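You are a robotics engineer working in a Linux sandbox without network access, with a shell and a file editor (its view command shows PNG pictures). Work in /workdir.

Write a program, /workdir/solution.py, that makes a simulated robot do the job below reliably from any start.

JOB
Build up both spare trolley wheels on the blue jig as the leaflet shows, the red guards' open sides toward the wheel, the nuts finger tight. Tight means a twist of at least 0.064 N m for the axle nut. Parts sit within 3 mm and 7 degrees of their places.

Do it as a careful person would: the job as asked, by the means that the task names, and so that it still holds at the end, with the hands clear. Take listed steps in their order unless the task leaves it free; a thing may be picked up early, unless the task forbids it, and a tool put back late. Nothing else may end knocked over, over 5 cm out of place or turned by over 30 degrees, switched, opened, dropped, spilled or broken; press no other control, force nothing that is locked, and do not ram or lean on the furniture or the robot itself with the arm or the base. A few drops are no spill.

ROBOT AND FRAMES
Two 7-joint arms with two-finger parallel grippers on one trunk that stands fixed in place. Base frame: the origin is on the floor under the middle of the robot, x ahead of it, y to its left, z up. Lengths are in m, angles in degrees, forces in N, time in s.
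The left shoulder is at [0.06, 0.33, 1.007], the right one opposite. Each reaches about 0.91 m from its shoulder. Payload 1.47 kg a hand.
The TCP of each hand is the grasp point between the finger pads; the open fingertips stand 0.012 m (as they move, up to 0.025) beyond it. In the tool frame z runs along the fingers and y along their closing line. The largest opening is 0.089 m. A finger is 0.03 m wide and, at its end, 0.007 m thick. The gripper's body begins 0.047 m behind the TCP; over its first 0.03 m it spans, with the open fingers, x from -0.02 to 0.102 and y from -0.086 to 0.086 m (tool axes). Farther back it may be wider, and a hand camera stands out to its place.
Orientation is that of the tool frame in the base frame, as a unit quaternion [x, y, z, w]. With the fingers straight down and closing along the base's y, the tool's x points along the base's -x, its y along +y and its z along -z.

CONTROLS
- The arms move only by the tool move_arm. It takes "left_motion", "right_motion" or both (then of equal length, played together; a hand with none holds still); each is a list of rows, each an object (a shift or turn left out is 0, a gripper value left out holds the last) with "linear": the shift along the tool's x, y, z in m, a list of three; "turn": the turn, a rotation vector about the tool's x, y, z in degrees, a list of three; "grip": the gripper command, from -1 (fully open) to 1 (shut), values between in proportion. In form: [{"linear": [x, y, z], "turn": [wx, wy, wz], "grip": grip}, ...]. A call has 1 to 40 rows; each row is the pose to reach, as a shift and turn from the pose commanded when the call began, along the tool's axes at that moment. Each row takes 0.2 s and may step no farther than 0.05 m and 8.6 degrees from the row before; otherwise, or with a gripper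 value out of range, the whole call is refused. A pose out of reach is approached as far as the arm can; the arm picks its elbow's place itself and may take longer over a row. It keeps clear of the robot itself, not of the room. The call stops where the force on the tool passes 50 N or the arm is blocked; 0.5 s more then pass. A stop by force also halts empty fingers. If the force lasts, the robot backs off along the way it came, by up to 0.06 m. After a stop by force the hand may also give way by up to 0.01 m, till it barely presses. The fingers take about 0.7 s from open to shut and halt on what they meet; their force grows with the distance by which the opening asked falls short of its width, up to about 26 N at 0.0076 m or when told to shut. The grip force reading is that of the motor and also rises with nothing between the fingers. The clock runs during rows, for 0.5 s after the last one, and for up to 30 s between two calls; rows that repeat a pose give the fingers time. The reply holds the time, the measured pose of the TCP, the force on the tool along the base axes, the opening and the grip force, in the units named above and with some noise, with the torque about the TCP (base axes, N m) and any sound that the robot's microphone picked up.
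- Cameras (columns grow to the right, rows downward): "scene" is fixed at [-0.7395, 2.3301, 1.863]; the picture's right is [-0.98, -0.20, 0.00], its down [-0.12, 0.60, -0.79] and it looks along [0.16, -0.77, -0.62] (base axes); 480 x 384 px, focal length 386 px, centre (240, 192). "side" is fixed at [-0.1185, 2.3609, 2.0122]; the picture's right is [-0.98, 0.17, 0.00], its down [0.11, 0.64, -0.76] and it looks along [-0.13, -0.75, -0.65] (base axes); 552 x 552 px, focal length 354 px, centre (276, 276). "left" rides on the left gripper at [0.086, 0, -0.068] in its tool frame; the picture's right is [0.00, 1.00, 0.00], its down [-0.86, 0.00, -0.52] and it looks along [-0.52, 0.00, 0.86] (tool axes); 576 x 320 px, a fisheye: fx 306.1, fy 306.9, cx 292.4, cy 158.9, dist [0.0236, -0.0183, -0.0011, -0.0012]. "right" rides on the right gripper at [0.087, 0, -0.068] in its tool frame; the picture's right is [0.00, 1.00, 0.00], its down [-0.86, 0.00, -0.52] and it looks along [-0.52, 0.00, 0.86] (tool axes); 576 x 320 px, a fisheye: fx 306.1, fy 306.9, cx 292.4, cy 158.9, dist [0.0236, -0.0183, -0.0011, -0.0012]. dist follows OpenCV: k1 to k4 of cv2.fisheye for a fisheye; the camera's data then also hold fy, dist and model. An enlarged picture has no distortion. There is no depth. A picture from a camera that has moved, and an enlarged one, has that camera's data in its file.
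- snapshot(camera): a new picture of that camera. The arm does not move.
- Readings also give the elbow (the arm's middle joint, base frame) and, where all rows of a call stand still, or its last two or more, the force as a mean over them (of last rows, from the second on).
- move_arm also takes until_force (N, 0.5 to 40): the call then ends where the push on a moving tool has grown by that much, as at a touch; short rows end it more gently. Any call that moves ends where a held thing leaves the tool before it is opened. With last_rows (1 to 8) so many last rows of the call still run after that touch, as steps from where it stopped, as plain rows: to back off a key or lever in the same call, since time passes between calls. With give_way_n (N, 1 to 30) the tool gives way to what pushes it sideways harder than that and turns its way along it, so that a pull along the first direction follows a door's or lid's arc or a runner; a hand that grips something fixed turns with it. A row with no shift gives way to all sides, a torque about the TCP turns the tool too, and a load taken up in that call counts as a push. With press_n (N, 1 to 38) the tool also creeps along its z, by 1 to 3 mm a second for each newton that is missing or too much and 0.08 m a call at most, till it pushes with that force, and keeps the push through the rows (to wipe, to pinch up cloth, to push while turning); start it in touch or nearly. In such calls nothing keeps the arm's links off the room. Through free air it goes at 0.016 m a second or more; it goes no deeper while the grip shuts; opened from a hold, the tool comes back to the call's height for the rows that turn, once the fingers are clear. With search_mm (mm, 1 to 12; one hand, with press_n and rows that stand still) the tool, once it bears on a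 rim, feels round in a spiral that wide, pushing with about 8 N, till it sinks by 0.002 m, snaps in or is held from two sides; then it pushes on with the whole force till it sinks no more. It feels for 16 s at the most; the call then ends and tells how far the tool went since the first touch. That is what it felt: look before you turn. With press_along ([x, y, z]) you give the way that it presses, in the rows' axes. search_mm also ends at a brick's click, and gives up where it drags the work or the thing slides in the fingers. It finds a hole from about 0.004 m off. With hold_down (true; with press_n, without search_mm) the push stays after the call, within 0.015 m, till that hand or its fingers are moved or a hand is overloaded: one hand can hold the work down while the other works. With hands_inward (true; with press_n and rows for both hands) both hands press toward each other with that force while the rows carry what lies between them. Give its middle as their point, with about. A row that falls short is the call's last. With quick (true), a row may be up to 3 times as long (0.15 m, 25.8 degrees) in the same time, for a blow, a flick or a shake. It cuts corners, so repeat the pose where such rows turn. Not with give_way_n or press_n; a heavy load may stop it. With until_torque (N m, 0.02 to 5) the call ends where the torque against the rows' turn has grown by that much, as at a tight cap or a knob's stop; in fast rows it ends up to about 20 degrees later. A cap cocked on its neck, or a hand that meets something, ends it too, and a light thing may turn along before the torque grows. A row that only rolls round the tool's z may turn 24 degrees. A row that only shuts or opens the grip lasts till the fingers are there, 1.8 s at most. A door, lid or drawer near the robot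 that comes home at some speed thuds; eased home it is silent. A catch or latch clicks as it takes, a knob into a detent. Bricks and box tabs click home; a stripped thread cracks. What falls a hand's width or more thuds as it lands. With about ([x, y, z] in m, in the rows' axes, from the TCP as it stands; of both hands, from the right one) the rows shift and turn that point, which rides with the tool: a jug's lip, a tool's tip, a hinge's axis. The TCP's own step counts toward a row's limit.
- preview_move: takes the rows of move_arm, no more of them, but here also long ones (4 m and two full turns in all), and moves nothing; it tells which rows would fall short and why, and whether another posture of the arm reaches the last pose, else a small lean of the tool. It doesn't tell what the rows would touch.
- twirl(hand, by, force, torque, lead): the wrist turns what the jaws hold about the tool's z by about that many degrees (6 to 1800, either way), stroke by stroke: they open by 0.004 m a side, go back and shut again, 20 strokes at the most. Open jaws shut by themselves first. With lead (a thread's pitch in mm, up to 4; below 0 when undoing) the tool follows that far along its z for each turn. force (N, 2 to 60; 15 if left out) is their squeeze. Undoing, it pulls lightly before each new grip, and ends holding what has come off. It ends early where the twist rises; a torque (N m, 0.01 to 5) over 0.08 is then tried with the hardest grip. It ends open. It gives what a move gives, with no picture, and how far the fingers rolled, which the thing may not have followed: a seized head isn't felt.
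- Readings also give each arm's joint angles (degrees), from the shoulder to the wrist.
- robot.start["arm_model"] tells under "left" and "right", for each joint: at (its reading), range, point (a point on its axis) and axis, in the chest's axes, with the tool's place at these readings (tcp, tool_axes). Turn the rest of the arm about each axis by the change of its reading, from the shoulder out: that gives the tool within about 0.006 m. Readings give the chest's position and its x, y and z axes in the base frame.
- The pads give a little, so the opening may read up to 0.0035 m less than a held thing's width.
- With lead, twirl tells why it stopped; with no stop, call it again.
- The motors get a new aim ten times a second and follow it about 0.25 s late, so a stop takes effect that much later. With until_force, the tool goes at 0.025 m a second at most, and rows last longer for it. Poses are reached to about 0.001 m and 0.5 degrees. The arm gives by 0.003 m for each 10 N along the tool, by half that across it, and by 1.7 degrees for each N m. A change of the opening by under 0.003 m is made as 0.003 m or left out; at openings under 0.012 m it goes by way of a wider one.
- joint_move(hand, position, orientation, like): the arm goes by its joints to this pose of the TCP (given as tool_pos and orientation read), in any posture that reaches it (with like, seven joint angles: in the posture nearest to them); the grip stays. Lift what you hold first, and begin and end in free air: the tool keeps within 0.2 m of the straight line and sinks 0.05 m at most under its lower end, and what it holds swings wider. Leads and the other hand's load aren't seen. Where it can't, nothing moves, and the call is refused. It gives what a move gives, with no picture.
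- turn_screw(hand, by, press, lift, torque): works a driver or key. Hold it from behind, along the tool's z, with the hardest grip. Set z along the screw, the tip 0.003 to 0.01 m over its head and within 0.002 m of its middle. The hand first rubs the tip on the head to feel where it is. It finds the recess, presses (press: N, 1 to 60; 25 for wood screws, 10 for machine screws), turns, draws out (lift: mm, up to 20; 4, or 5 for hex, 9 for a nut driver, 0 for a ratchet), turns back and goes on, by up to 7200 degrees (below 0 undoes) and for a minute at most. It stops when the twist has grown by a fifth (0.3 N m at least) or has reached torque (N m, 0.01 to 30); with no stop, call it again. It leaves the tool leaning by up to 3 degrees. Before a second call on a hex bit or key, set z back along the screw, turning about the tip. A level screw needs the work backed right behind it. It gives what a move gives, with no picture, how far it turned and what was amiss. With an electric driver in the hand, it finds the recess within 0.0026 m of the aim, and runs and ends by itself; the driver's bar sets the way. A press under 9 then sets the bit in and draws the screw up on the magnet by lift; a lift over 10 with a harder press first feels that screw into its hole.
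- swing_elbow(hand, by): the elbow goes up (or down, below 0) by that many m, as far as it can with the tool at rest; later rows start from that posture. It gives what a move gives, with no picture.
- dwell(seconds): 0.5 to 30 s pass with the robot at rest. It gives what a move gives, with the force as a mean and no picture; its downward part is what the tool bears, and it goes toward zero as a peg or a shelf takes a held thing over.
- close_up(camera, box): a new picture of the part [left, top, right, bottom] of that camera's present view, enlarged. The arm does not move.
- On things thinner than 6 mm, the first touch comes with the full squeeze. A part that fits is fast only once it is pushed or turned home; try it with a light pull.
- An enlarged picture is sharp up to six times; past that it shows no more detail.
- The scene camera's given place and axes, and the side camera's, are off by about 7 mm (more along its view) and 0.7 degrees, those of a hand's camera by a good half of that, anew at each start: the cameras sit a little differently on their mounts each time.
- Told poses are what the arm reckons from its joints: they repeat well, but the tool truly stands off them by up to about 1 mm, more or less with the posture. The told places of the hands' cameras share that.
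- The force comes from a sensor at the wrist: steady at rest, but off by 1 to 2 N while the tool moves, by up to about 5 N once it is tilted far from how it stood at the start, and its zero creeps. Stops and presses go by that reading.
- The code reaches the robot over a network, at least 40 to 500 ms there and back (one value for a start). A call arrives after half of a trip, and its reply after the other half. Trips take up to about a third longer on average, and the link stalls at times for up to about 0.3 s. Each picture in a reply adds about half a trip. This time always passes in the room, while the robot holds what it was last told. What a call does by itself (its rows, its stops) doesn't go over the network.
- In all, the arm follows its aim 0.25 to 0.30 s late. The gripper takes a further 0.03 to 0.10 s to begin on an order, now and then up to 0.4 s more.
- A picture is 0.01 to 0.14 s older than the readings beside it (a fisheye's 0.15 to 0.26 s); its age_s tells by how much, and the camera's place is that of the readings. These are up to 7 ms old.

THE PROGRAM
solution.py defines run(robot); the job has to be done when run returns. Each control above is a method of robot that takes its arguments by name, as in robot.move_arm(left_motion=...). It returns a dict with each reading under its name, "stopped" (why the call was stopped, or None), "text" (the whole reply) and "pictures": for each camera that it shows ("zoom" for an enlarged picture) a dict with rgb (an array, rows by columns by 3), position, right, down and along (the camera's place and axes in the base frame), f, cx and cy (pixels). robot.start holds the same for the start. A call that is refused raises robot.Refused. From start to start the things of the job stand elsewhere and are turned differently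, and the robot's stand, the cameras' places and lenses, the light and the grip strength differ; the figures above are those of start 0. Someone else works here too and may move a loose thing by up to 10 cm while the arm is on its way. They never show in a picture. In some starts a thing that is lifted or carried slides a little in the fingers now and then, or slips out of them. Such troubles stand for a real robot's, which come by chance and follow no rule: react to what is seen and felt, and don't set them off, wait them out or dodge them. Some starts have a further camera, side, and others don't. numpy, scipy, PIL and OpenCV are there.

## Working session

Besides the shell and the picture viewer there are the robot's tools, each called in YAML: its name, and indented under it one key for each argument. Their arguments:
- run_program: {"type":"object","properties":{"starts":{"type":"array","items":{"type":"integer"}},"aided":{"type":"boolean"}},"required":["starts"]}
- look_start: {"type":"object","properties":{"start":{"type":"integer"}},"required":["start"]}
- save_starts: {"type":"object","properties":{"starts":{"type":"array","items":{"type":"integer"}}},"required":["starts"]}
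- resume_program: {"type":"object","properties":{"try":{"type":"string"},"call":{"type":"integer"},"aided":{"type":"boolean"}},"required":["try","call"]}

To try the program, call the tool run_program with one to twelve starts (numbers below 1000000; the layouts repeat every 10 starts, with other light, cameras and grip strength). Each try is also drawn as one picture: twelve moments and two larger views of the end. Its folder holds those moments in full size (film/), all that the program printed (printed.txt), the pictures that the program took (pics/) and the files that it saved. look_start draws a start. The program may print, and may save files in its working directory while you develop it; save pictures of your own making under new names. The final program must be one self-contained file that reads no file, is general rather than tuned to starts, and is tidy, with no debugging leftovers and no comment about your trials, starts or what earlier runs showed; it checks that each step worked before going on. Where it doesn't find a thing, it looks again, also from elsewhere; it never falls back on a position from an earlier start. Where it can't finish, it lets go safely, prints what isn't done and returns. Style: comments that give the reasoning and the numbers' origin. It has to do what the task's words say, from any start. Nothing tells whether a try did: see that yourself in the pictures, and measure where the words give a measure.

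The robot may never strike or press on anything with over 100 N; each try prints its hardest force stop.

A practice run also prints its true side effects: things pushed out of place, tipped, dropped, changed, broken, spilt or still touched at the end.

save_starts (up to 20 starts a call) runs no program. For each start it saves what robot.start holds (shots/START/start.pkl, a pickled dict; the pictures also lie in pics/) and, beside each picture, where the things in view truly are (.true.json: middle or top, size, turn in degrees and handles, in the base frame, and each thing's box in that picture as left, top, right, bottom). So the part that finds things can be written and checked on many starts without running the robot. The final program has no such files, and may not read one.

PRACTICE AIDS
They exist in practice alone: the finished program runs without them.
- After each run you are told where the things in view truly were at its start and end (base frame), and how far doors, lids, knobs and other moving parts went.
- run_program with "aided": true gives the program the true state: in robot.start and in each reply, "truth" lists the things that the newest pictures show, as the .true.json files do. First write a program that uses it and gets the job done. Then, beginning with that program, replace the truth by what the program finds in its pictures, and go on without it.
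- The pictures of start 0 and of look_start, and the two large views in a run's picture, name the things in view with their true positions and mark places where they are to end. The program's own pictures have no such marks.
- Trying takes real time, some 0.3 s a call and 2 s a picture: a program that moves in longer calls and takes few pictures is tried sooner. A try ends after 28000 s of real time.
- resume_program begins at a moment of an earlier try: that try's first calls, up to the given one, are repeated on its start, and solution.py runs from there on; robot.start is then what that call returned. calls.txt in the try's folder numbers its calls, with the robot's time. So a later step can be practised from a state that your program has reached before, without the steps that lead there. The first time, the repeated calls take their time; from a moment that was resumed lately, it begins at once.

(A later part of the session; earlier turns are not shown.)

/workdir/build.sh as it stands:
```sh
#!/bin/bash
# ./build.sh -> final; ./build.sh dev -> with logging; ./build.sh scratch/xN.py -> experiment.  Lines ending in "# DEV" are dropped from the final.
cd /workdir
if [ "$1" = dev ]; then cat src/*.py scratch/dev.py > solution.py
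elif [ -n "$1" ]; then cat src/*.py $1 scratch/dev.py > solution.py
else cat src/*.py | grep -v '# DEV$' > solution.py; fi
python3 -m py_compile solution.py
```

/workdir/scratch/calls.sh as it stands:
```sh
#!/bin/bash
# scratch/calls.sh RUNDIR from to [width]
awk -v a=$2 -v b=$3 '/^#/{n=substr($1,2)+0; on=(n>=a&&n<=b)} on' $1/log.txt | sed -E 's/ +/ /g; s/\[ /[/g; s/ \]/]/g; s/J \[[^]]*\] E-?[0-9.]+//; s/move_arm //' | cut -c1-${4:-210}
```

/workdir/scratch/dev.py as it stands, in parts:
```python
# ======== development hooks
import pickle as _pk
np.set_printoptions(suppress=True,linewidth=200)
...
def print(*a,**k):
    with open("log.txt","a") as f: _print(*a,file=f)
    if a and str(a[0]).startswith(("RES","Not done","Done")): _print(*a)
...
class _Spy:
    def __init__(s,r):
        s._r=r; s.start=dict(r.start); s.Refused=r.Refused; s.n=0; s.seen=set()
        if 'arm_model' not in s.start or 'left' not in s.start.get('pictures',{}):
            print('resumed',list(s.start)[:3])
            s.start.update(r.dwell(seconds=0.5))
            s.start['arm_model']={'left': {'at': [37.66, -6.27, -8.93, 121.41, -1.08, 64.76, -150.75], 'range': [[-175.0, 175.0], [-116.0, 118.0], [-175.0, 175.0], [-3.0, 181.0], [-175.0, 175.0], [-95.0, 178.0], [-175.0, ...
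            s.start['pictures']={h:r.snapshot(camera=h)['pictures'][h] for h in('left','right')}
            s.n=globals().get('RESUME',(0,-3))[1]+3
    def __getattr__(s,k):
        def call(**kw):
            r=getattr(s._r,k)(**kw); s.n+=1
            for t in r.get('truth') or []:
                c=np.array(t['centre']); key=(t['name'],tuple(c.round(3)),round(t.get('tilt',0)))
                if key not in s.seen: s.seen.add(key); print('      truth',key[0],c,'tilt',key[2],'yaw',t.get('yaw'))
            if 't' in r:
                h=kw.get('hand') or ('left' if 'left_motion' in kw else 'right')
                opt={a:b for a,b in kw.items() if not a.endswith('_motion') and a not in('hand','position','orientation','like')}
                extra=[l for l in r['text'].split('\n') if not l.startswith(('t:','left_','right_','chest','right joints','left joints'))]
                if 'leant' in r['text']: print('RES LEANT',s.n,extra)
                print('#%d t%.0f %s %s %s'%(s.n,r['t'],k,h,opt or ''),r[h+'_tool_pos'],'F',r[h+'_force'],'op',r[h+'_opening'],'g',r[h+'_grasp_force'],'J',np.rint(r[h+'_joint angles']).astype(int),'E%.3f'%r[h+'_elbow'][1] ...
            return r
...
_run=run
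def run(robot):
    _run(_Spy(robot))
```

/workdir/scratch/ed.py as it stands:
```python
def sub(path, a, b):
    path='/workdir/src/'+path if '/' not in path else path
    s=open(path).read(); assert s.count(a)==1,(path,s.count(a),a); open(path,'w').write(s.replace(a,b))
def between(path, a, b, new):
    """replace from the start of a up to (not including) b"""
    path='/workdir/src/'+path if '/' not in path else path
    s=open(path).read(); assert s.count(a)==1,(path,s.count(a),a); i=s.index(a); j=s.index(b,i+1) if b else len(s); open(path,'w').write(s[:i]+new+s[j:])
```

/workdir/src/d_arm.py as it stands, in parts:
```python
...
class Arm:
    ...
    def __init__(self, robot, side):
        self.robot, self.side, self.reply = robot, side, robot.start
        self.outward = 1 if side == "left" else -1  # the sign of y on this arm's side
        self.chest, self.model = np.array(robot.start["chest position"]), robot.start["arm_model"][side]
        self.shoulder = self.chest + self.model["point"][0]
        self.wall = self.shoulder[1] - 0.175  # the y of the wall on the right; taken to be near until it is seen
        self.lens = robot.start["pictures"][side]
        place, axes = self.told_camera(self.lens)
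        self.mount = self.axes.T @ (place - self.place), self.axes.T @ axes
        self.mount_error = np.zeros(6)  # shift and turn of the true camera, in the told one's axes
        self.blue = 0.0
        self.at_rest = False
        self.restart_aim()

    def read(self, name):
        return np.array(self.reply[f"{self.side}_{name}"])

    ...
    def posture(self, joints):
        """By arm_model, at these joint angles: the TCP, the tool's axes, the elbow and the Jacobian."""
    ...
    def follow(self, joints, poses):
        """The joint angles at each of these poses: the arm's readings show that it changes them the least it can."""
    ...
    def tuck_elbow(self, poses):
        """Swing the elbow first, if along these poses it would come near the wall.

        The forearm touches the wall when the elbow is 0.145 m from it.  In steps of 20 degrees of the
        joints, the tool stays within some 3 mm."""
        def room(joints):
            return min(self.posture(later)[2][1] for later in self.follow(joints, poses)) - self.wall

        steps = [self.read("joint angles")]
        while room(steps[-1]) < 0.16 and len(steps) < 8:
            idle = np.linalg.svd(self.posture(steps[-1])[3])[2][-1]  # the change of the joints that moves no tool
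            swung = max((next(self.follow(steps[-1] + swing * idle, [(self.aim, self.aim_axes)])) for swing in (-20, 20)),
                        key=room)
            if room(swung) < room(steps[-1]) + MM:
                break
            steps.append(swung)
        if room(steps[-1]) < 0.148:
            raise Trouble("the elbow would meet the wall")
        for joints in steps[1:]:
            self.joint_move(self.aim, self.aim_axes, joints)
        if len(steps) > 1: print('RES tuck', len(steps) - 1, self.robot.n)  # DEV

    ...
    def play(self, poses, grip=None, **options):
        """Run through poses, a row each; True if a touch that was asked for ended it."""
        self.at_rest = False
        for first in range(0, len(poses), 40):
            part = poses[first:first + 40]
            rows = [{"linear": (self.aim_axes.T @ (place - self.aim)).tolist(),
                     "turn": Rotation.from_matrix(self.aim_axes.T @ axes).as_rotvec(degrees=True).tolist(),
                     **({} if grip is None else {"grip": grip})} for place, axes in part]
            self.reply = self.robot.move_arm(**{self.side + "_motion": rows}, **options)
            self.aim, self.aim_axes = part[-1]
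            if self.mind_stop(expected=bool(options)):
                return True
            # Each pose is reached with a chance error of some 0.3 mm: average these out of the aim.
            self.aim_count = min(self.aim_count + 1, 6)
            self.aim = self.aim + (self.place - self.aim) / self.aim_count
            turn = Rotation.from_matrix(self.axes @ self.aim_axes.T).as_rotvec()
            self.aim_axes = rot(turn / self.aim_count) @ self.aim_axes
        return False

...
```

run_program:
  starts: [57,51]
  aided: true

```text
start 57: the program ran to its end; ended at 119 s after 65 calls; force stops 0; side effects: none; picture: runs/024_start57/film.png
truly, at the start (base frame, m): 
truly, at the end (base frame, m): 
RES tuck 5 13
Not done: left bolt, right bolt, left lower guard, right lower guard, left lower bearing, right lower bearing, left spacer, right spacer, left wheel, right wheel, left upper bearing, right upper bearing, left upper guard, right upper guard, left nut, right nut.  At the first: the elbow would meet the wall.
RES tuck 4 63

start 51: the program ran to its end; ended at 128 s after 66 calls; force stops 0; side effects: none; picture: runs/024_start51/film.png
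truly, at the start (base frame, m): axle bolt middle [0.526, -0.061, 0.761], turned 122.0 degrees; thread guard middle [0.596, 0.305, 0.762], turned -10.0 degrees; thread guard middle [0.681, 0.29, 0.756], turned -10.0 degrees; ball bearing middle [0.607, -0.237, 0.761], turned -6.0 degrees; ball bearing middle [0.601, -0.293, 0.761], turned -6.0 degrees; brass spacer middle [0.665, -0.243, 0.763], turned -6.0 degrees; spare wheel middle [0.815, 0.028, 0.752], turned -178.0 degrees; axle bolt middle [0.808, -0.148, 0.761], turned 57.0 degrees; thread guard middle [0.581, 0.221, 0.762], turned -10.0 degrees; thread guard middle [0.665, 0.205, 0.756], turned -10.0 degrees; ball bearing middle [0.595, -0.348, 0.761], turned -6.0 degrees; ball bearing middle [0.589, -0.404, 0.761], turned -6.0 degrees; brass spacer middle [0.659, -0.299, 0.763], turned -6.0 degrees; spare wheel middle [0.862, 0.208, 0.752], turned 61.0 degrees; axle nut middle [0.652, -0.355, 0.761], turned -6.0 degrees; axle nut middle [0.646, -0.41, 0.761], turned -6.0 degrees
truly, at the end (base frame, m): axle bolt middle [0.526, -0.061, 0.761], turned 122.0 degrees; thread guard middle [0.596, 0.305, 0.762], turned -10.0 degrees; thread guard middle [0.681, 0.29, 0.756], turned -10.0 degrees; ball bearing middle [0.607, -0.237, 0.761], turned -6.0 degrees; ball bearing middle [0.601, -0.293, 0.761], turned -6.0 degrees; brass spacer middle [0.665, -0.243, 0.763], turned -6.0 degrees; spare wheel middle [0.815, 0.028, 0.752], turned -178.0 degrees; axle bolt middle [0.808, -0.148, 0.761], turned 57.0 degrees; thread guard middle [0.581, 0.221, 0.762], turned -10.0 degrees; thread guard middle [0.665, 0.205, 0.756], turned -10.0 degrees; ball bearing middle [0.595, -0.348, 0.761], turned -6.0 degrees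; ball bearing middle [0.589, -0.404, 0.761], turned -6.0 degrees; brass spacer middle [0.659, -0.299, 0.763], turned -6.0 degrees; spare wheel middle [0.862, 0.208, 0.752], turned 61.0 degrees; axle nut middle [0.652, -0.355, 0.761], turned -6.0 degrees; axle nut middle [0.646, -0.41, 0.761], turned -6.0 degrees
RES tuck 6 14
Not done: left bolt, right bolt, left lower guard, right lower guard, left lower bearing, right lower bearing, left spacer, right spacer, left wheel, right wheel, left upper bearing, right upper bearing, left upper guard, right upper guard, left nut, right nut.  At the first: the elbow would meet the wall.
RES tuck 4 64
```

```bash
cd /workdir; grep '^#' runs/024_start51/log.txt | sed -E 's/ +/ /g; s/\[ /[/g; s/ \]/]/g; s/move_arm //; s/F \[[^]]*\] op [0-9.]+ g [0-9.]+//' | grep right | cut -c1-110 | awk 'NR<12 || NR>24'
```

```text
#2 t8 joint_move right [0.56, -0.3299, 1.0202]  J [13 4 -14 103 1 73 -1] E-0.325 
#3 t11 right [0.5978, -0.0102, 1.0092]  J [33 18 0 91 -11 57 39] E-0.251 
#9 t18 joint_move right [0.5976, -0.0104, 1.0094]  J [44 19 -13 91 -6 56 36] E-0.239 
#10 t19 joint_move right [0.5976, -0.0098, 1.0095]  J [53 20 -23 91 -1 56 33] E-0.227 
#11 t20 joint_move right [0.5975, -0.0103, 1.0096]  J [66 22 -39 91 7 56 28] E-0.207 
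#12 t22 joint_move right [0.5981, -0.0102, 1.0092]  J [75 27 -52 91 15 57 23] E-0.185 
#13 t23 joint_move right [0.5978, -0.0106, 1.0096]  J [83 33 -64 90 25 60 17] E-0.160 
#14 t24 joint_move right [0.5978, -0.0108, 1.0097]  J [87 41 -75 89 37 64 11] E-0.131 
#15 t27 right [0.5592, -0.3297, 1.0196]  J [74 22 -86 103 23 76 -17] E-0.234 
#16 t30 joint_move right [0.5594, -0.3301, 1.0197]  J [20 4 -20 103 2 72 -1] E-0.323 
#40 t79 right [0.6494, -0.1111, 0.9014]  J [27 35 -9 80 5 66 -3] E-0.243 
#61 t119 joint_move right [0.6977, -0.0964, 0.8992]  J [32 46 -20 65 15 69 -7] E-0.216 
#62 t120 joint_move right [0.6979, -0.096, 0.8995]  J [39 48 -32 64 26 71 -12] E-0.196 
#63 t122 joint_move right [0.6976, -0.0956, 0.8993]  J [45 52 -45 63 36 74 -16] E-0.177 
#64 t123 joint_move right [0.6981, -0.0958, 0.8993]  J [50 58 -58 62 47 78 -20] E-0.159 
#65 t126 right [0.5594, -0.3288, 1.0205]  J [74 30 -90 102 31 80 -22] E-0.204 
#66 t128 joint_move right [0.5598, -0.3296, 1.0204]  J [22 5 -23 103 2 73 -2] E-0.322 
```

```bash
cd /workdir; python3 - <<'E'
exec(open('/workdir/scratch/ed.py').read())
sub('d_arm.py',"        self.wall = self.shoulder[1] - 0.175  # the y of the wall on the right; taken to be near until it is seen\n",
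"        self.wall = 0.0  # the y of the wall on the right, as far as the map has shown it yet\n")
sub('d_arm.py','''        def room(joints):
            return min(self.posture(later)[2][1] for later in self.follow(joints, poses)) - self.wall

        steps = [self.read("joint angles")]
        while room(steps[-1]) < 0.16 and len(steps) < 8:''','''        def room(joints):
            return min(self.posture(later)[2][1] for later in self.follow(joints, poses)) - wall

        steps, wall = [self.read("joint angles")], min(self.wall, self.shoulder[1] - 0.17)  # the robot stands clear
        while room(steps[-1]) < 0.157 and len(steps) < 8:''')
sub('d_arm.py',"< 0.148:","< 0.145:")
E
./build.sh dev
```

```text
(no output)
```

run_program:
  starts: [57,51]
  aided: true

```text
start 57: the program ran to its end; ended at 10869 s after 4691 calls; force stops 0; side effects: none; picture: runs/025_start57/film.png
truly, at the start (base frame, m): 
truly, at the end (base frame, m): 
RES trouble bolt left it slipped out of the fingers 110
RES search
RES tuck 1 525
RES trouble bolt right the right arm fell short 906
RES tuck 1 1158
RES trouble bolt right the right arm fell short 1535
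RES tuck 1 1787
RES trouble bolt right the right arm fell short 2164
RES tuck 1 2416
RES trouble bolt right the right arm fell short 2797
RES tuck 1 3049
RES trouble bolt right the right arm fell short 3430
RES tuck 1 3682
RES trouble bolt right the right arm fell short 4059
RES tuck 1 4311
RES trouble bolt right the right arm fell short 4688
Not done: right bolt, left lower guard, right lower guard, left lower bearing, right lower bearing, left spacer, right spacer, left wheel, right wheel, left upper bearing, right upper bearing, left upper guard, right upper guard, left nut, right nut.  At the first: the right arm fell short.

start 51: the program ran to its end; ended at 1435 s after 503 calls; force stops 0; side effects: none; picture: runs/025_start51/film.png
truly, at the start (base frame, m): axle bolt middle [0.526, -0.061, 0.761], turned 122.0 degrees; thread guard middle [0.596, 0.305, 0.762], turned -10.0 degrees; thread guard middle [0.681, 0.29, 0.756], turned -10.0 degrees; ball bearing middle [0.607, -0.237, 0.761], turned -6.0 degrees; ball bearing middle [0.601, -0.293, 0.761], turned -6.0 degrees; brass spacer middle [0.665, -0.243, 0.763], turned -6.0 degrees; spare wheel middle [0.815, 0.028, 0.752], turned -178.0 degrees; axle bolt middle [0.808, -0.148, 0.761], turned 57.0 degrees; thread guard middle [0.581, 0.221, 0.762], turned -10.0 degrees; thread guard middle [0.665, 0.205, 0.756], turned -10.0 degrees; ball bearing middle [0.595, -0.348, 0.761], turned -6.0 degrees; ball bearing middle [0.589, -0.404, 0.761], turned -6.0 degrees; brass spacer middle [0.659, -0.299, 0.763], turned -6.0 degrees; spare wheel middle [0.862, 0.208, 0.752], turned 61.0 degrees; axle nut middle [0.652, -0.355, 0.761], turned -6.0 degrees; axle nut middle [0.646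, -0.41, 0.761], turned -6.0 degrees
truly, at the end (base frame, m): axle bolt middle [0.685, -0.1, 0.781], turned 86.0 degrees; thread guard middle [0.685, 0.03, 0.769], turned -28.0 degrees; thread guard middle [0.685, 0.03, 0.79], turned 65.0 degrees; ball bearing middle [0.685, 0.03, 0.771], turned 18.0 degrees; ball bearing middle [0.685, -0.1, 0.788], turned -14.0 degrees; brass spacer middle [0.685, 0.03, 0.78], turned 17.0 degrees; spare wheel middle [0.685, 0.03, 0.78], turned 177.0 degrees; axle bolt middle [0.685, 0.03, 0.781], turned 86.0 degrees; thread guard middle [0.685, -0.1, 0.769], turned -45.0 degrees; thread guard middle [0.685, -0.1, 0.79], turned 160.0 degrees; ball bearing middle [0.685, 0.03, 0.788], turned 30.0 degrees; ball bearing middle [0.685, -0.1, 0.771], turned 16.0 degrees; brass spacer middle [0.685, -0.1, 0.78], turned -8.0 degrees; spare wheel middle [0.685, -0.1, 0.78], turned 26.0 degrees; axle nut middle [0.685, 0.03, 0.799], turned 176.0 degrees; axle nut middle [0.685, -0.1, 0.799], turned -134.0 degrees
RES search
RES trouble wheel left it slipped out of the fingers 285
RES press upper guard -0.7 [-0.8  0.   3.7]
Done: both wheels are built up and their nuts are tight.
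```

```bash
cd /workdir; python3 - <<'E'
exec(open('/workdir/scratch/ed.py').read())
sub('/workdir/scratch/dev.py',"            r=getattr(s._r,k)(**kw); s.n+=1\n","""            if _time.time()-s.t0>globals().get('LIMIT',2100): print('RES OUT OF TIME',s.n); raise SystemExit
            r=getattr(s._r,k)(**kw); s.n+=1
""")
sub('/workdir/scratch/dev.py',"s.n=0; s.seen=set()","s.n=0; s.seen=set(); s.t0=_time.time()")
sub('/workdir/scratch/dev.py',"import pickle as _pk","import pickle as _pk, time as _time")
sub('/workdir/scratch/dev.py',"    _run(_Spy(robot))","    try: _run(_Spy(robot))\n    except SystemExit: pass")
E
grep -E "loose|wall" runs/025_start57/log.txt | head -30; scratch/calls.sh runs/025_start57 100 185 170
```

```text
   loose BEARING [ 658. -420.  759.] 0.62
   loose NUT [ 716. -423.  758.] 0.73
   loose NUT [ 719. -367.  759.] 0.83
   loose BEARING [ 661. -364.  758.] 0.54
   loose BEARING [ 664. -308.  756.] 0.53
   loose SPACER [ 723. -311.  753.] 0.61
   loose BEARING [ 667. -252.  757.] 0.54
   loose SPACER [ 726. -254.  753.] 0.65
   loose BOLT [ 777. -462.  757.] 0.56
   loose WHEEL [566.  12. 740.] 0.72
   loose BOLT [776. -66. 744.] 0.94
   loose GUARD_DOWN [707. 131. 753.] 0.73
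   loose GUARD_UP [630. 170. 758.] 0.84
   loose GUARD_UP [669. 247. 758.] 0.87
   loose GUARD_DOWN [746. 209. 753.] 0.89
   loose WHEEL [902. 214. 741.] 0.7
wall -0.556 level 0.7401148608158366
#100 t309 left [0.5594, 0.3303, 1.0201] F [0.2, -0.3, 0.6] op 0.0888 g 0.1  
#101 t310 joint_move left [0.5602, 0.3303, 1.02] F [0.0, -0.3, 0.1] op 0.0888 g 0.0  
#102 t313 right [0.7454, -0.0783, 0.8526] F [0.1, -0.3, 0.0] op 0.0175 g 0.1  
 fit first BOLT [775.87 -66.11 740.48] yaw 66.4 tilt 0.0 sup 0.67 d015
#104 t316 right [0.7782, -0.0656, 0.8208] F [0.5, -0.7, -0.1] op 0.0175 g 0.1  
 fit second BOLT [775.82 -65.84 740.37] yaw 65.5 tilt 0.0 sup 0.61 d016
 fit both BOLT [775.83 -65.91 740.35] yaw 65.7 tilt 0.0 sup 0.44 
 plan right turn 0 lean 14 awk 14; end lean 14 jig [-14.4 0. 47.5]
#106 t318 right [0.7783, -0.0654, 0.8157] F [-0.2, -0.5, -0.4] op 0.0175 g 0.1  
#107 t321 right {'until_force': 6} [0.7779, -0.0645, 0.7898] F [0.0, -0.4, 0.0] op 0.0175 g 0.0  
#108 t322 right [0.778, -0.0645, 0.7899] F [0.1, -0.4, 0.5] op 0.0077 g 28.3  
#109 t323 right {'until_force': 15} [0.7774, -0.0648, 0.8031] F [0.0, -0.3, -0.3] op 0.0077 g 27.7  
#110 t326 right [0.6609, -0.0691, 0.8226] F [0.1, -0.7, 0.3] op 0.0 g 22.8  stopped in row 11 (right hand): the held thing left the tool; the commanded pose is now the me
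RES trouble bolt left it slipped out of the fingers 110
#111 t327 right [0.661, -0.0694, 0.8224] F [0.4, -0.6, 0.1] op 0.018 g 0.1  
#112 t329 right [0.6608, -0.0691, 0.8995] F [0.4, -0.7, 0.0] op 0.018 g 0.1  
STEP bolt left
#113 t332 right [0.6348, 0.0001, 0.8791] F [0.3, -0.7, 0.3] op 0.0888 g 0.1  
#115 t335 right [0.6355, -0.1401, 0.8797] F [0.2, -0.3, 0.0] op 0.0888 g 0.1  
 fit tile BOLT [698.77 -71.52 754.37] yaw 22.8 tilt 0.1 sup 0.72 d017
 fit tile BOLT [698.77 -71.52 754.37] yaw 22.8 tilt 0.1 sup 0.72 d017
 fit tile BOLT [698.71 -74.43 747.68] yaw 29.2 tilt 8.6 sup 0.41 d017
#117 t339 right [0.65, -0.1416, 0.8772] F [0.4, -0.3, 0.1] op 0.0888 g 0.0  
#119 t342 right [0.6499, -0.001, 0.8767] F [0.4, -0.3, 0.4] op 0.0888 g 0.0  
 fit hunt BOLT [698.69 -71.6 754.08] yaw 83.9 tilt 0.1 sup 0.72 d018
 plan right turn 2 lean 0 awk 0; end lean 0 jig [0. 0. 48.2]
#121 t346 right [0.5598, -0.3299, 1.0203] F [0.3, 0.0, 0.0] op 0.0888 g 0.1  
#122 t347 joint_move right [0.5601, -0.3299, 1.0203] F [0.1, -0.1, 0.0] op 0.0888 g 0.1  
#123 t351 right [0.6981, -0.0715, 0.825] F [0.1, -0.3, 0.2] op 0.018 g 0.1  
#124 t353 right {'until_force': 6} [0.6985, -0.0717, 0.8016] F [0.2, -0.1, 0.5] op 0.018 g 0.1  
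#125 t355 right [0.6985, -0.0716, 0.8018] F [0.1, 0.0, 0.7] op 0.0079 g 27.9  
#126 t356 right {'until_force': 15} [0.699, -0.0714, 0.8166] F [0.2, -0.3, -0.1] op 0.0079 g 27.7  
#127 t359 right [0.6262, -0.0543, 0.8213] F [0.3, -0.3, 0.1] op 0.0079 g 27.4  
 fit axis SOCKET [684.57 -20.2 754.42] yaw 30.0 tilt 0.0 sup 0.47 d019
 fit held BOLT [625.99 -54.31 773.69] yaw 90.5 tilt 0.3 sup 0.72 d020
 slid [-0.55 -0.15 -0.11] [0.1 -0. -0.4]
#130 t362 right [0.6848, -0.02, 0.817] F [0.1, -0.5, -0.1] op 0.0079 g 28.2  
 off [0.02 0.19 8.75]
#131 t364 right {'until_force': 6} [0.6848, -0.02, 0.8107] F [-2.2, -1.5, 4.8] op 0.0079 g 27.9  
 off [0.02 0.19 2.45] to go 2.5
#132 t365 right {'until_force': 12} [0.6847, -0.02, 0.8107] F [-3.5, -2.2, 7.5] op 0.0079 g 28.0  
 off [-0.08 0.19 2.45] to go 2.5
RES search
#133 t382 right {'press_n': 8, 'search_mm': 3, 'press_along': [-0.0038655685573774096, -0.0010233563088817134, 0.9999920050288369]} [0.6844, -0.0201, 0.8044] F [-0.5, -1.
 fit held BOLT [682.01 -21.18 757.98] yaw 87.5 tilt 0.9 sup 0.41 d021
 fit held_wide BOLT [682.08 -21.14 758.48] yaw 87.7 tilt 1.5 sup 0.43 d022
 slid [-2.01 0.02 -1.72] [0.2 -2.7 0.9]
 off [-2.48 -0.95 -2.16] to go -2.2
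#135 t384 right [0.6843, -0.0201, 0.8045] F [0.2, -0.1, 0.2] op 0.0175 g 0.0  
#136 t386 right [0.683, -0.0193, 0.8432] F [0.1, -0.3, 0.4] op 0.0175 g 0.0  
#137 t387 right [0.6845, -0.0202, 0.8503] F [0.0, 0.3, -0.4] op 0.0888 g 0.0  
#139 t389 right [0.6336, -0.0453, 0.8498] F [0.5, 0.0, 0.1] op 0.0888 g 0.2  
 fit seat BOLT_END [685.25 -19.98 760.39] yaw -0.0 tilt 0.3 sup 0.70 d023
 fit seat BOLT_END [685.09 -20.18 760.25] yaw 0.0 tilt 0.5 sup 0.83 d024
 seat BOLT_END [0.04 -0.28 -0.67] 0.15 [0.7, 0.83]
 fit seat SOCKET [685.02 -20.2 754.1] yaw 90.4 tilt 0.2 sup 0.52 d025
 fit seat SOCKET [684.99 -20.29 752.82] yaw 31.2 tilt 0.7 sup 0.56 d026
 seat SOCKET [0.41 -0.32 -0.53] 0.02 [0.52, 0.56]
STEP bolt right
#141 t393 right [0.7137, -0.286, 0.8668] F [0.4, -0.4, 0.0] op 0.0888 g 0.0  
#143 t396 right [0.7135, -0.4262, 0.8669] F [0.5, 0.0, 0.5] op 0.0888 g 0.1  
 fit tile BOLT [776.65 -463.74 754.87] yaw 42.9 tilt 15.5 sup 0.16 d027
 fit tile BOLT [777.45 -465.4 735.45] yaw 15.1 tilt 10.7 sup 0.17 d027
 fit tile BOLT [779.05 -464.87 748.15] yaw 56.8 tilt 17.3 sup 0.16 d027
#145 t401 right [0.7117, -0.4261, 0.8671] F [-0.1, -0.2, 0.5] op 0.0888 g 0.0  
#147 t404 right [0.7122, -0.2861, 0.867] F [0.2, -0.2, 0.5] op 0.0888 g 0.1  
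 fit hunt BOLT [775.43 -457.64 745.1] yaw 116.0 tilt 94.0 sup 0.64 d028
 plan right turn -53 lean 26 awk 31; end lean 26 relay [-30.8 0. 13.3]
#149 t407 right [0.5595, -0.3297, 1.0195] F [0.0, -0.2, -0.1] op 0.0888 g 0.0  
#150 t408 joint_move right [0.5598, -0.3298, 1.0195] F [0.0, -0.1, -0.1] op 0.0888 g 0.0  
#151 t412 right [0.7853, -0.4779, 0.7845] F [0.0, 0.1, 0.4] op 0.0175 g 0.0  
#152 t414 right {'until_force': 6} [0.7853, -0.4771, 0.7708] F [0.0, 0.0, 0.4] op 0.0175 g 0.0  
#153 t415 right [0.7854, -0.477, 0.7708] F [0.0, 0.0, 0.4] op 0.0079 g 27.8  
#154 t416 right {'until_force': 15} [0.7846, -0.4771, 0.7842] F [0.5, 0.1, 0.1] op 0.0079 g 27.7  
#155 t424 right [0.5608, -0.1198, 0.7975] F [0.5, -0.2, -0.1] op 0.0079 g 27.3  
#156 t430 right {'until_force': 4} [0.5615, -0.1195, 0.7707] F [0.2, -0.3, 0.7] op 0.0079 g 28.5  stopped in row 27 (right hand): the force on the tool changed by as much
#157 t432 right [0.5608, -0.1191, 0.7707] F [0.3, -0.4, 0.1] op 0.0175 g 0.1  
#158 t433 right [0.5606, -0.1194, 0.851] F [0.5, -0.1, 0.1] op 0.0175 g 0.1  
STEP bolt right
#159 t435 right [0.5556, -0.0498, 0.8986] F [0.0, -0.1, 0.3] op 0.0888 g 0.0  
#161 t438 right [0.556, -0.19, 0.8986] F [0.3, 0.4, 0.2] op 0.0888 g 0.1  
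 fit tile BOLT [520.07 -135.24 784.94] yaw -8.0 tilt 3.8 sup 0.19 d029
 fit tile BOLT [577.01 -116.35 736.66] yaw 76.8 tilt 14.7 sup 0.16 d029
 fit tile BOLT [513.85 -103.55 776.39] yaw 7.0 tilt 17.8 sup 0.18 d029
#163 t443 right [0.5562, -0.1915, 0.8985] F [0.3, -0.1, 0.8] op 0.0888 g 0.0  
#165 t445 right [0.556, -0.0509, 0.8988] F [0.1, 0.0, -0.1] op 0.0888 g 0.0  
 fit hunt BOLT [540.26 -129.88 747.11] yaw -156.0 tilt 94.0 sup 0.73 d030
 plan right turn 1 lean 2 awk 2; end lean 2 relay [-42.7 0. 18.1]
#167 t449 right [0.5604, -0.3302, 1.02] F [0.1, 0.1, -0.1] op 0.0888 g 0.1  
#168 t450 joint_move right [0.5606, -0.3297, 1.0196] F [0.2, 0.0, 0.2] op 0.0888 g 0.0  
#169 t454 right [0.5789, -0.1124, 0.7828] F [0.5, -0.2, 0.2] op 0.018 g 0.1  
#170 t456 right {'until_force': 6} [0.5789, -0.1126, 0.7664] F [0.3, 0.2, 0.0] op 0.018 g 0.0  
#171 t457 right [0.5789, -0.1126, 0.7664] F [0.1, 0.0, 0.2] op 0.0079 g 28.0  
#172 t458 right {'until_force': 15} [0.5784, -0.1127, 0.7809] F [-0.1, -0.5, -0.3] op 0.0079 g 27.9  
#173 t460 right [0.5798, -0.1119, 0.7914] F [0.4, -0.1, 0.2] op 0.0079 g 28.2  
#174 t466 right {'until_force': 4} [0.58, -0.1118, 0.7667] F [0.2, -0.1, 0.3] op 0.0079 g 28.1  stopped in row 24 (right hand): the force on the tool changed by as much a
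#175 t467 right [0.58, -0.1118, 0.7666] F [0.2, -0.1, 0.2] op 0.0175 g 0.0  
#176 t468 right [0.5796, -0.1124, 0.8506] F [0.3, -0.1, -0.1] op 0.0175 g 0.1  
STEP bolt right
#177 t470 right [0.5563, -0.05, 0.8984] F [0.1, -0.2, 0.2] op 0.0883 g 0.0  
#179 t472 right [0.5556, -0.1903, 0.8987] F [-0.2, 0.1, 0.0] op 0.0883 g 0.1  
 fit tile BOLT [578.09 -113.63 735.56] yaw 53.8 tilt 17.0 sup 0.15 d031
 fit tile BOLT [520.95 -138.52 783.25] yaw 35.3 tilt 16.3 sup 0.16 d031
 fit tile BOLT [576.09 -117.16 739.53] yaw 47.9 tilt 21.0 sup 0.22 d031
#181 t478 right [0.5568, -0.19, 0.8984] F [-0.1, 0.1, -0.4] op 0.0883 g 0.1  
#183 t480 right [0.5566, -0.0497, 0.8984] F [0.1, -0.4, 0.4] op 0.0883 g 0.0  
 fit hunt BOLT [540.68 -128.14 747.6] yaw -160.0 tilt 94.0 sup 0.74 d032
 plan right turn -3 lean 2 awk 2; end lean 2 relay [-34.1 0. 17.9]
#185 t484 right [0.5594, -0.3288, 1.0206] F [0.2, 0.3, -0.2] op 0.0883 g 0.2  
```

```bash
cd /workdir; scratch/calls.sh runs/025_start57 185 262 150 | grep -vE "fit tile" | head -70; scratch/calls.sh runs/025_start57 900 906 250 | grep -v "fit tile"; ls runs/025_start57/ | grep -c jpg; du -sh runs/025_start57; ls runs/025_start57/state*
```

```text
#185 t484 right [0.5594, -0.3288, 1.0206] F [0.2, 0.3, -0.2] op 0.0883 g 0.2  
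#186 t485 joint_move right [0.5601, -0.3304, 1.0205] F [0.0, -0.4, -0.2] op 0.0883 g 0.0  
#187 t488 right [0.5725, -0.1167, 0.7832] F [0.0, -0.1, 0.1] op 0.0173 g 0.1  
#188 t490 right {'until_force': 6} [0.5721, -0.117, 0.767] F [0.3, 0.1, 0.4] op 0.0173 g 0.1  
#189 t492 right [0.5722, -0.1171, 0.7674] F [0.2, -0.1, 1.6] op 0.0079 g 28.1  
#190 t493 right {'until_force': 15} [0.5719, -0.1164, 0.7812] F [0.1, 0.2, -0.1] op 0.0079 g 27.7  
#191 t495 right [0.5711, -0.115, 0.7911] F [0.1, -0.1, -0.1] op 0.0079 g 27.8  
#192 t500 right {'until_force': 4} [0.5717, -0.115, 0.7677] F [0.3, -0.2, 0.1] op 0.0079 g 28.3  stopped in row 23 (right hand): the force on the tool
#193 t501 right [0.5716, -0.115, 0.7677] F [0.1, -0.3, 0.2] op 0.0175 g 0.0  
#194 t503 right [0.5715, -0.1155, 0.8513] F [0.5, 0.2, -0.3] op 0.0175 g 0.0  
STEP bolt right
#195 t504 right [0.5554, -0.0498, 0.8988] F [0.5, -0.2, -0.5] op 0.0888 g 0.0  
#197 t507 right [0.5556, -0.1904, 0.8984] F [0.5, 0.2, 0.1] op 0.0888 g 0.1  
#199 t512 right [0.5556, -0.1903, 0.8984] F [0.3, 0.2, 0.2] op 0.0888 g 0.0  
#201 t515 right [0.5561, -0.0506, 0.8983] F [0.3, -0.1, -0.1] op 0.0888 g 0.0  
 fit hunt BOLT [540.49 -127.93 747.7] yaw -160.0 tilt 94.0 sup 0.74 d034
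#203 t517 right [0.5289, -0.05, 0.8859] F [0.0, -0.2, 0.3] op 0.0888 g 0.0  
#205 t519 right [0.5287, -0.1904, 0.8856] F [0.3, -0.1, 0.0] op 0.0888 g 0.0  
#207 t524 right [0.5299, -0.19, 0.8855] F [0.3, 0.1, -0.2] op 0.0888 g 0.0  
#209 t527 right [0.5298, -0.0504, 0.8854] F [0.3, -0.2, -0.2] op 0.0888 g 0.0  
 fit hunt BOLT [541.19 -127.45 747.71] yaw -160.0 tilt 94.0 sup 0.76 d036
#211 t529 right [0.4999, -0.0501, 0.9133] F [0.0, 0.0, -0.4] op 0.0888 g 0.1  
#213 t532 right [0.4997, -0.1901, 0.9134] F [0.4, -0.2, -0.2] op 0.0888 g 0.1  
#215 t537 right [0.6155, -0.1897, 0.884] F [0.4, -0.1, -0.3] op 0.0888 g 0.1  
#217 t540 right [0.6159, -0.05, 0.884] F [0.2, -0.1, -0.4] op 0.0888 g 0.1  
#219 t546 right [0.5559, -0.0999, 0.8988] F [0.3, 0.2, -0.2] op 0.0888 g 0.1  
#221 t548 right [0.5553, 0.0398, 0.8986] F [0.1, -0.3, -0.3] op 0.0888 g 0.0  
#223 t554 right [0.5556, -0.1399, 0.8983] F [0.6, 0.1, -0.3] op 0.0888 g 0.2  
#225 t557 right [0.5558, -0.2803, 0.8985] F [0.4, 0.5, -0.5] op 0.0888 g 0.0  
#227 t564 right [0.4995, -0.1002, 0.9133] F [0.2, 0.1, -0.6] op 0.0888 g 0.0  
#229 t566 right [0.4999, 0.0401, 0.9133] F [0.3, 0.3, -0.5] op 0.0888 g 0.1  
#231 t572 right [0.6155, 0.0404, 0.8844] F [0.3, 0.1, -0.1] op 0.0888 g 0.1  
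#233 t574 right [0.6158, -0.0998, 0.8837] F [0.3, 0.0, -0.2] op 0.0888 g 0.2  
#235 t580 right [0.5003, -0.1405, 0.9137] F [0.3, 0.0, -0.5] op 0.0888 g 0.0  
#237 t583 right [0.4995, -0.2801, 0.9137] F [0.1, 0.1, -0.4] op 0.0888 g 0.1  
#239 t589 right [0.6163, -0.2803, 0.8843] F [0.3, 0.0, -0.6] op 0.0888 g 0.0  
#241 t592 right [0.6162, -0.1395, 0.8838] F [0.6, 0.2, -0.1] op 0.0888 g 0.1  
#243 t595 right [0.4694, -0.1902, 0.9001] F [0.2, 0.3, -0.5] op 0.0888 g 0.0  
#245 t597 right [0.4693, -0.0499, 0.9002] F [-0.1, 0.1, 0.0] op 0.0888 g 0.1  
#247 t602 right [0.5919, -0.0504, 0.8725] F [0.3, 0.1, -0.2] op 0.0888 g 0.1  
#249 t604 right [0.5922, -0.19, 0.8731] F [0.5, -0.2, -0.4] op 0.0888 g 0.1  
#251 t610 right [0.5289, -0.1406, 0.8858] F [0.2, 0.2, -0.4] op 0.0888 g 0.1  
#253 t612 right [0.5286, -0.2803, 0.8847] F [0.0, 0.1, -0.3] op 0.0888 g 0.0  
#255 t619 right [0.5289, -0.0995, 0.8853] F [0.4, -0.3, -0.4] op 0.0888 g 0.1  
#257 t622 right [0.5289, 0.0402, 0.8855] F [0.0, -0.5, -0.4] op 0.0888 g 0.0  
#259 t628 right [0.469, 0.0394, 0.9004] F [-0.1, -0.1, -0.7] op 0.0888 g 0.1  
#261 t630 right [0.4693, -0.1004, 0.8998] F [0.0, -0.1, -0.3] op 0.0888 g 0.2  
#900 t2059 left [0.6157, 0.2591, 0.8846] F [0.1, 0.9, 0.8] op 0.0888 g 0.1  
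#902 t2062 left [0.5599, 0.3305, 1.0207] F [0.0, 0.4, 0.3] op 0.0888 g 0.1  
#903 t2064 joint_move left [0.5598, 0.33, 1.0194] F [-0.2, 0.4, 0.0] op 0.0888 g 0.1  
#904 t2068 right [0.8723, -0.0993, 0.8602] F [0.3, -0.6, -0.3] op 0.0888 g 0.0  
#906 t2070 right [0.8717, 0.0132, 0.8594] F [0.1, -0.5, 0.2] op 0.0888 g 0.0  right hand out of reach, approached as far as the arm can: row 5 (row 5: the arm is stretched; short by 0.003 m and 0.0 degrees)
RES trouble bolt right the right arm fell short 906
776
956M	runs/025_start57
runs/025_start57/state_140.pkl
runs/025_start57/state_99.pkl
```

```bash
cd /workdir; grep -E "STEP|seat [A-Z_]+ \[.*\] [0-9.]+ \[|plan|RES|twist|to go" runs/025_start51/log.txt | grep -v "fit seat" | sed -E 's/ +/ /g; s/\[ /[/g; s/ \]/]/g' | uniq | awk '/^STEP/{printf "\n"} {printf "%s |",$0}' | cut -c1-520; ls -l --time-style=+%T runs/025_start51/state* | awk '{print $6,$7}' | sort | head -20
```

```text
STEP bolt left | plan right turn -2 lean 14 awk 14; end lean 14 jig [-14.4 -0. 47.5] | plan right turn -2 lean 14 awk 14; end lean 14 jig [-14.4 0. 47.5] | off [0.2 -0.08 2.57] to go 2.6 | off [0.2 0.02 2.57] to go 2.6 |RES search | off [-0.19 -0.47 -1.31] to go -1.3 | seat BOLT_END [-0.79 -0.31 -0.32] 0.04 [0.75, 0.89] | seat SOCKET [-0.63 -0.02 -0.16] 0.19 [0.49, 0.56] |
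STEP bolt right | plan right turn -2 lean -0 awk 0; end lean 0 jig [0. 0. 48.2] | plan right turn 2 lean 0 awk 0; end lean 0 jig [0. 0. 48.2] | off [-0.07 -0.35 0.04] to go 0.0 | seat BOLT_END [-0.04 -0.01 -0.43] 0.0 [0.76, 0.86] | seat SOCKET [0.24 0.29 -0.46] 0.19 [0.53, 0.63] |
STEP lower guard left | plan left turn -2 lean -0 awk 0; end lean 0 jig [0. 0. 24.1] | off [0.25 -0.27 5.02] to go 0.0 | seat GUARD_UP [0.11 -0.63 -0.3] 0.11 [0.7, 0.75] | seat BOLT_END [-0.03 -0.5 -0.1] 0.1 [0.74, 0.73] |
STEP lower guard right | plan right turn -2 lean 12 awk 12; end lean 12 jig [-8.1 -0. 24.1] | off [0.01 0.48 4.74] to go -0.3 | seat GUARD_UP [0.38 0.48 -0.03] 0.32 [0.8, 0.82] | seat BOLT_END [0.35 0.14 0.03] 0.31 [0.73, 0.82] |
STEP lower bearing left | plan right turn 0 lean 2 awk 2; end lean 2 jig [-0.1 0. 27.2] | plan right turn 0 lean 2 awk 2; end lean 2 jig [-0.1 -0. 27.2] | off [0.07 -0.21 13.14] to go -0.1 | seat BEARING [-0.9 -0.16 -0.7] 0.04 [0.6, 0.77] | seat BOLT_END [-0.86 -0.37 -0.55] 0.04 [0.74, 0.72] |
STEP lower bearing right | plan right turn -2 lean -0 awk 0; end lean -0 jig [0. 0. 27.2] | off [0.53 -0.01 12.87] to go -0.1 | seat BEARING [0.44 0.1 -0.89] 0.23 [0.6, 0.78] | seat BOLT_END [0.2 0.08 -0.63] 0.22 [0.74, 0.68] |
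STEP spacer left | plan right turn 2 lean 2 awk 2; end lean 2 jig [-0.1 0. 27.6] | off [-0.1 -0.15 14.9] to go -0.1 | seat SPACER [-0.97 -0.45 -0.66] 0.2 [0.58, 0.57] | seat BOLT_END [-0.92 -0.43 -0.76] 0.2 [0.76, 0.71] |
STEP spacer right | plan right turn 2 lean -0 awk 0; end lean -0 jig [0. 0. 27.6] | plan right turn 2 lean 0 awk 0; end lean -0 jig [0. 0. 27.6] | off [0.42 0.19 14.88] to go -0.1 | seat SPACER [0.61 -0. -0.35] 0.19 [0.58, 0.58] | seat BOLT_END [0.27 0. -0.4] 0.2 [0.74, 0.73] |
STEP wheel left | plan left turn 2 lean 26 awk 26; end lean 26 jig [-19.2 0. 40.7] |RES trouble wheel left it slipped out of the fingers 285 |
STEP wheel left | plan left turn 1 lean 26 awk 26; end lean 26 jig [-19.2 0. 40.7] | off [-0.32 -0.27 8.4] to go 0.4 | seat WHEEL [-0.28 -0.55 -0.46] 0.14 [0.62, 0.65] | seat BOLT_END [0.02 -0.42 -0.15] 0.15 [0.69, 0.64] |
STEP wheel right | plan left turn -1 lean 26 awk 26; end lean 26 jig [-19.2 0. 40.7] | off [0.02 0.18 8.25] to go 0.3 | seat WHEEL [1.62 0.3 0.33] 0.14 [0.6, 0.71] | seat BOLT_END [1.38 -0.06 0.55] 0.15 [0.66, 0.79] |
STEP upper bearing left | plan right turn 2 lean 2 awk 2; end lean 2 jig [-0.1 0. 27.7] | off [-0. 0.57 31.35] to go -0.5 | seat BEARING [-0.98 -0.55 -0.68] 0.18 [0.6, 0.81] | seat BOLT_END [-1.03 -0.31 -0.61] 0.19 [0.63, 0.75] |
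STEP upper bearing right | plan right turn 1 lean -0 awk 0; end lean -0 jig [0. 0. 27.7] | plan right turn 1 lean 0 awk 0; end lean -0 jig [0. 0. 27.7] | off [0.26 -0.07 29.98] to go -0.3 | seat BEARING [0.29 0.06 -0.32] 0.02 [0.61, 0.75] | seat BOLT_END [0.26 0.13 -0.28] 0.02 [0.61, 0.72] |
STEP upper guard left | plan left turn -1 lean 0 awk 0; end lean 0 jig [0. 0. 24.6] | plan left turn -1 lean -0 awk 0; end lean 0 jig [0. 0. 24.6] | off [0.59 0.27 30.53] to go 0.2 | seat GUARD_DOWN [0.11 -0.41 0.49] 0.08 [0.68, 0.82] | seat BOLT_END [0.9 -0.93 1.5] 0.11 [0.65, 0.45] |RES press upper guard -0.7 [-0.8 0. 3.7] |
STEP upper guard right | plan left turn 2 lean 12 awk 12; end lean 12 jig [-8.2 0. 24.5] | off [0.47 0.02 32.11] to go 0.1 | seat GUARD_DOWN [1.33 -0.08 0.23] 0.3 [0.66, 0.78] | seat BOLT_END [1.25 -0.06 0.29] 0.3 [0.65, 0.69] |
STEP nut left | plan right turn 26 lean 1 awk 4; end lean 1 jig [-0. 0. 27.] |#453 t1229 twirl right {'by': 720, 'force': 15, 'torque': 0.08, 'lead': 0.1} [0.6842, 0.0291, 0.8201] F [0.2, 0.4, -0.3] op 0.0232 g 0.2 J [28 66 5 40 -4 74 8] E-0.191 fingers rolled: 533.0 strokes: 7 stopped: the twist at the wrist rose to the torque asked for | twist 0.05 | twist 0.07 | twist 0.1 | seat NUT [-0.92 -0.14 0.15] 0.07 [0.93, 0.9] |
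STEP nut right | plan right turn -27 lean 1 awk 4; end lean 1 jig [-0. 0. 27.] | plan right turn -28 lean 1 awk 4; end lean 1 jig [-0. -0. 27.] |#492 t1419 twirl right {'by': 720, 'force': 15, 'torque': 0.08, 'lead': 0.1} [0.6844, -0.1007, 0.82] F [0.0, 0.3, -0.8] op 0.0232 g 0.1 J [17 46 4 74 -2 58 10] E-0.252 fingers rolled: 533.0 strokes: 6 stopped: the twist at the wrist rose to the torque asked for | twist 0.1 | seat NUT [-0.01 0.07 0.05] 0.36 [0.91, 0.88] |
05:24:46 runs/025_start51/state_103.pkl
05:26:43 runs/025_start51/state_127.pkl
05:27:45 runs/025_start51/state_148.pkl
05:29:09 runs/025_start51/state_169.pkl
05:30:52 runs/025_start51/state_190.pkl
05:32:34 runs/025_start51/state_211.pkl
05:34:08 runs/025_start51/state_232.pkl
05:35:29 runs/025_start51/state_253.pkl
05:37:00 runs/025_start51/state_274.pkl
05:39:59 runs/025_start51/state_312.pkl
05:42:07 runs/025_start51/state_334.pkl
05:43:54 runs/025_start51/state_355.pkl
05:45:31 runs/025_start51/state_376.pkl
05:47:31 runs/025_start51/state_404.pkl
05:48:59 runs/025_start51/state_425.pkl
06:19:46 runs/025_start51/state_464.pkl
```

```bash
cd /workdir; ls -l --time-style=+%T runs/025_start51/*.jpg runs/025_start51/log.txt runs/025_start51/film.png| awk '{print $6,$7}' | sort | tail -24; scratch/calls.sh runs/025_start51 440 503 200 | grep -E "twirl|twist"; ls -l --time-style=+%T runs/025_start57/*.jpg | awk '{print $6,$7}' | sort | awk 'NR%40==0'; for r in 017_start53 017_start54 017_start58; do ls -l --time-style=+%T runs/$r/*.jpg | awk '{print $6}' | sort | awk 'NR==1{printf "%s ... ",$0} {a[NR]=$0} END{for(i=NR-14;i<=NR;i++)printf "%s ",a[i]; print ""}'; done; nproc; uptime; free -m
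```

```text
05:46:50 runs/025_start51/d120_seat.jpg
05:46:50 runs/025_start51/d121_seat.jpg
05:47:05 runs/025_start51/d122_axis.jpg
05:47:44 runs/025_start51/d123_first.jpg
05:47:50 runs/025_start51/d124_second.jpg
05:48:20 runs/025_start51/d125_axis.jpg
05:48:23 runs/025_start51/d126_held.jpg
05:48:59 runs/025_start51/d127_seat.jpg
05:48:59 runs/025_start51/d128_seat.jpg
05:48:59 runs/025_start51/d129_seat.jpg
05:48:59 runs/025_start51/d130_seat.jpg
05:49:14 runs/025_start51/d131_first.jpg
05:49:20 runs/025_start51/d132_second.jpg
05:49:51 runs/025_start51/d133_axis.jpg
05:49:53 runs/025_start51/d134_held.jpg
06:19:46 runs/025_start51/d135_seat.jpg
06:19:46 runs/025_start51/d136_seat.jpg
06:19:56 runs/025_start51/d137_first.jpg
06:20:01 runs/025_start51/d138_second.jpg
06:20:28 runs/025_start51/d139_axis.jpg
06:20:31 runs/025_start51/d140_held.jpg
06:48:13 runs/025_start51/d141_seat.jpg
06:48:13 runs/025_start51/d142_seat.jpg
06:48:19 runs/025_start51/log.txt
#441 t1099 twirl right {'by': 300, 'force': 15, 'torque': 0.08, 'lead': 1.25} [0.6846, 0.0293, 0.8284] F [0.1, 0.3, -0.6] op 0.0204 g 0.0  fingers rolled: 300.0 strokes: 3
#447 t1167 twirl right {'by': 720, 'force': 15, 'torque': 0.08, 'lead': 0.1} [0.6841, 0.0297, 0.8198] F [0.4, 0.4, -0.4] op 0.0208 g 0.0  fingers rolled: 720.0 strokes: 7
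#453 t1229 twirl right {'by': 720, 'force': 15, 'torque': 0.08, 'lead': 0.1} [0.6842, 0.0291, 0.8201] F [0.2, 0.4, -0.3] op 0.0232 g 0.2  fingers rolled: 533.0 strokes: 7 stopped: the twist at the wri
 twist 0.05
 twist 0.07
 twist 0.1
#480 t1295 twirl right {'by': 300, 'force': 15, 'torque': 0.08, 'lead': 1.25} [0.6838, -0.1011, 0.8277] F [0.1, 0.4, -0.1] op 0.0212 g 0.1  fingers rolled: 300.0 strokes: 3
#486 t1368 twirl right {'by': 720, 'force': 15, 'torque': 0.08, 'lead': 0.1} [0.6835, -0.1008, 0.8197] F [-0.1, 0.2, -0.5] op 0.0208 g 0.1  fingers rolled: 701.0 strokes: 8
#492 t1419 twirl right {'by': 720, 'force': 15, 'torque': 0.08, 'lead': 0.1} [0.6844, -0.1007, 0.82] F [0.0, 0.3, -0.8] op 0.0232 g 0.1  fingers rolled: 533.0 strokes: 6 stopped: the twist at the wris
 twist 0.1
05:31:09 runs/025_start57/d040_tile.jpg
05:54:03 runs/025_start57/d080_tile.jpg
06:04:49 runs/025_start57/d120_tile.jpg
06:29:05 runs/025_start57/d160_hunt.jpg
06:39:12 runs/025_start57/d200_tile.jpg
06:49:33 runs/025_start57/d240_tile.jpg
07:13:15 runs/025_start57/d280_tile.jpg
07:24:16 runs/025_start57/d320_tile.jpg
07:34:07 runs/025_start57/d360_tile.jpg
07:58:18 runs/025_start57/d400_tile.jpg
08:08:08 runs/025_start57/d440_tile.jpg
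08:32:58 runs/025_start57/d480_tile.jpg
08:43:45 runs/025_start57/d520_tile.jpg
08:53:50 runs/025_start57/d560_tile.jpg
09:18:54 runs/025_start57/d600_tile.jpg
09:30:05 runs/025_start57/d640_tile.jpg
09:55:49 runs/025_start57/d680_tile.jpg
10:06:20 runs/025_start57/d720_tile.jpg
10:16:40 runs/025_start57/d760_tile.jpg
00:08:21 ... 23:44:39 23:44:53 23:44:55 23:45:14 23:45:17 23:45:24 23:45:27 23:45:41 23:45:43 23:54:30 23:54:33 23:54:40 23:54:42 23:54:56 23:54:58 
00:05:26 ... 23:44:50 23:45:06 23:45:07 23:45:28 23:45:30 23:45:36 23:45:39 23:45:54 23:45:56 23:55:53 23:55:56 23:56:02 23:56:05 23:56:18 23:56:19 
00:06:48 ... 23:44:38 23:44:58 23:45:00 23:45:06 23:45:09 23:45:23 23:45:25 23:45:39 23:45:40 23:55:33 23:55:35 23:56:23 23:56:25 23:56:36 23:56:37 
2
 10:27:46 up  9:16,  0 users,  load average: 0.12, 0.10, 0.15
               total        used        free      shared  buff/cache   available
Mem:            3984         289        3731          13         176        3695
Swap:              0           0           0
```

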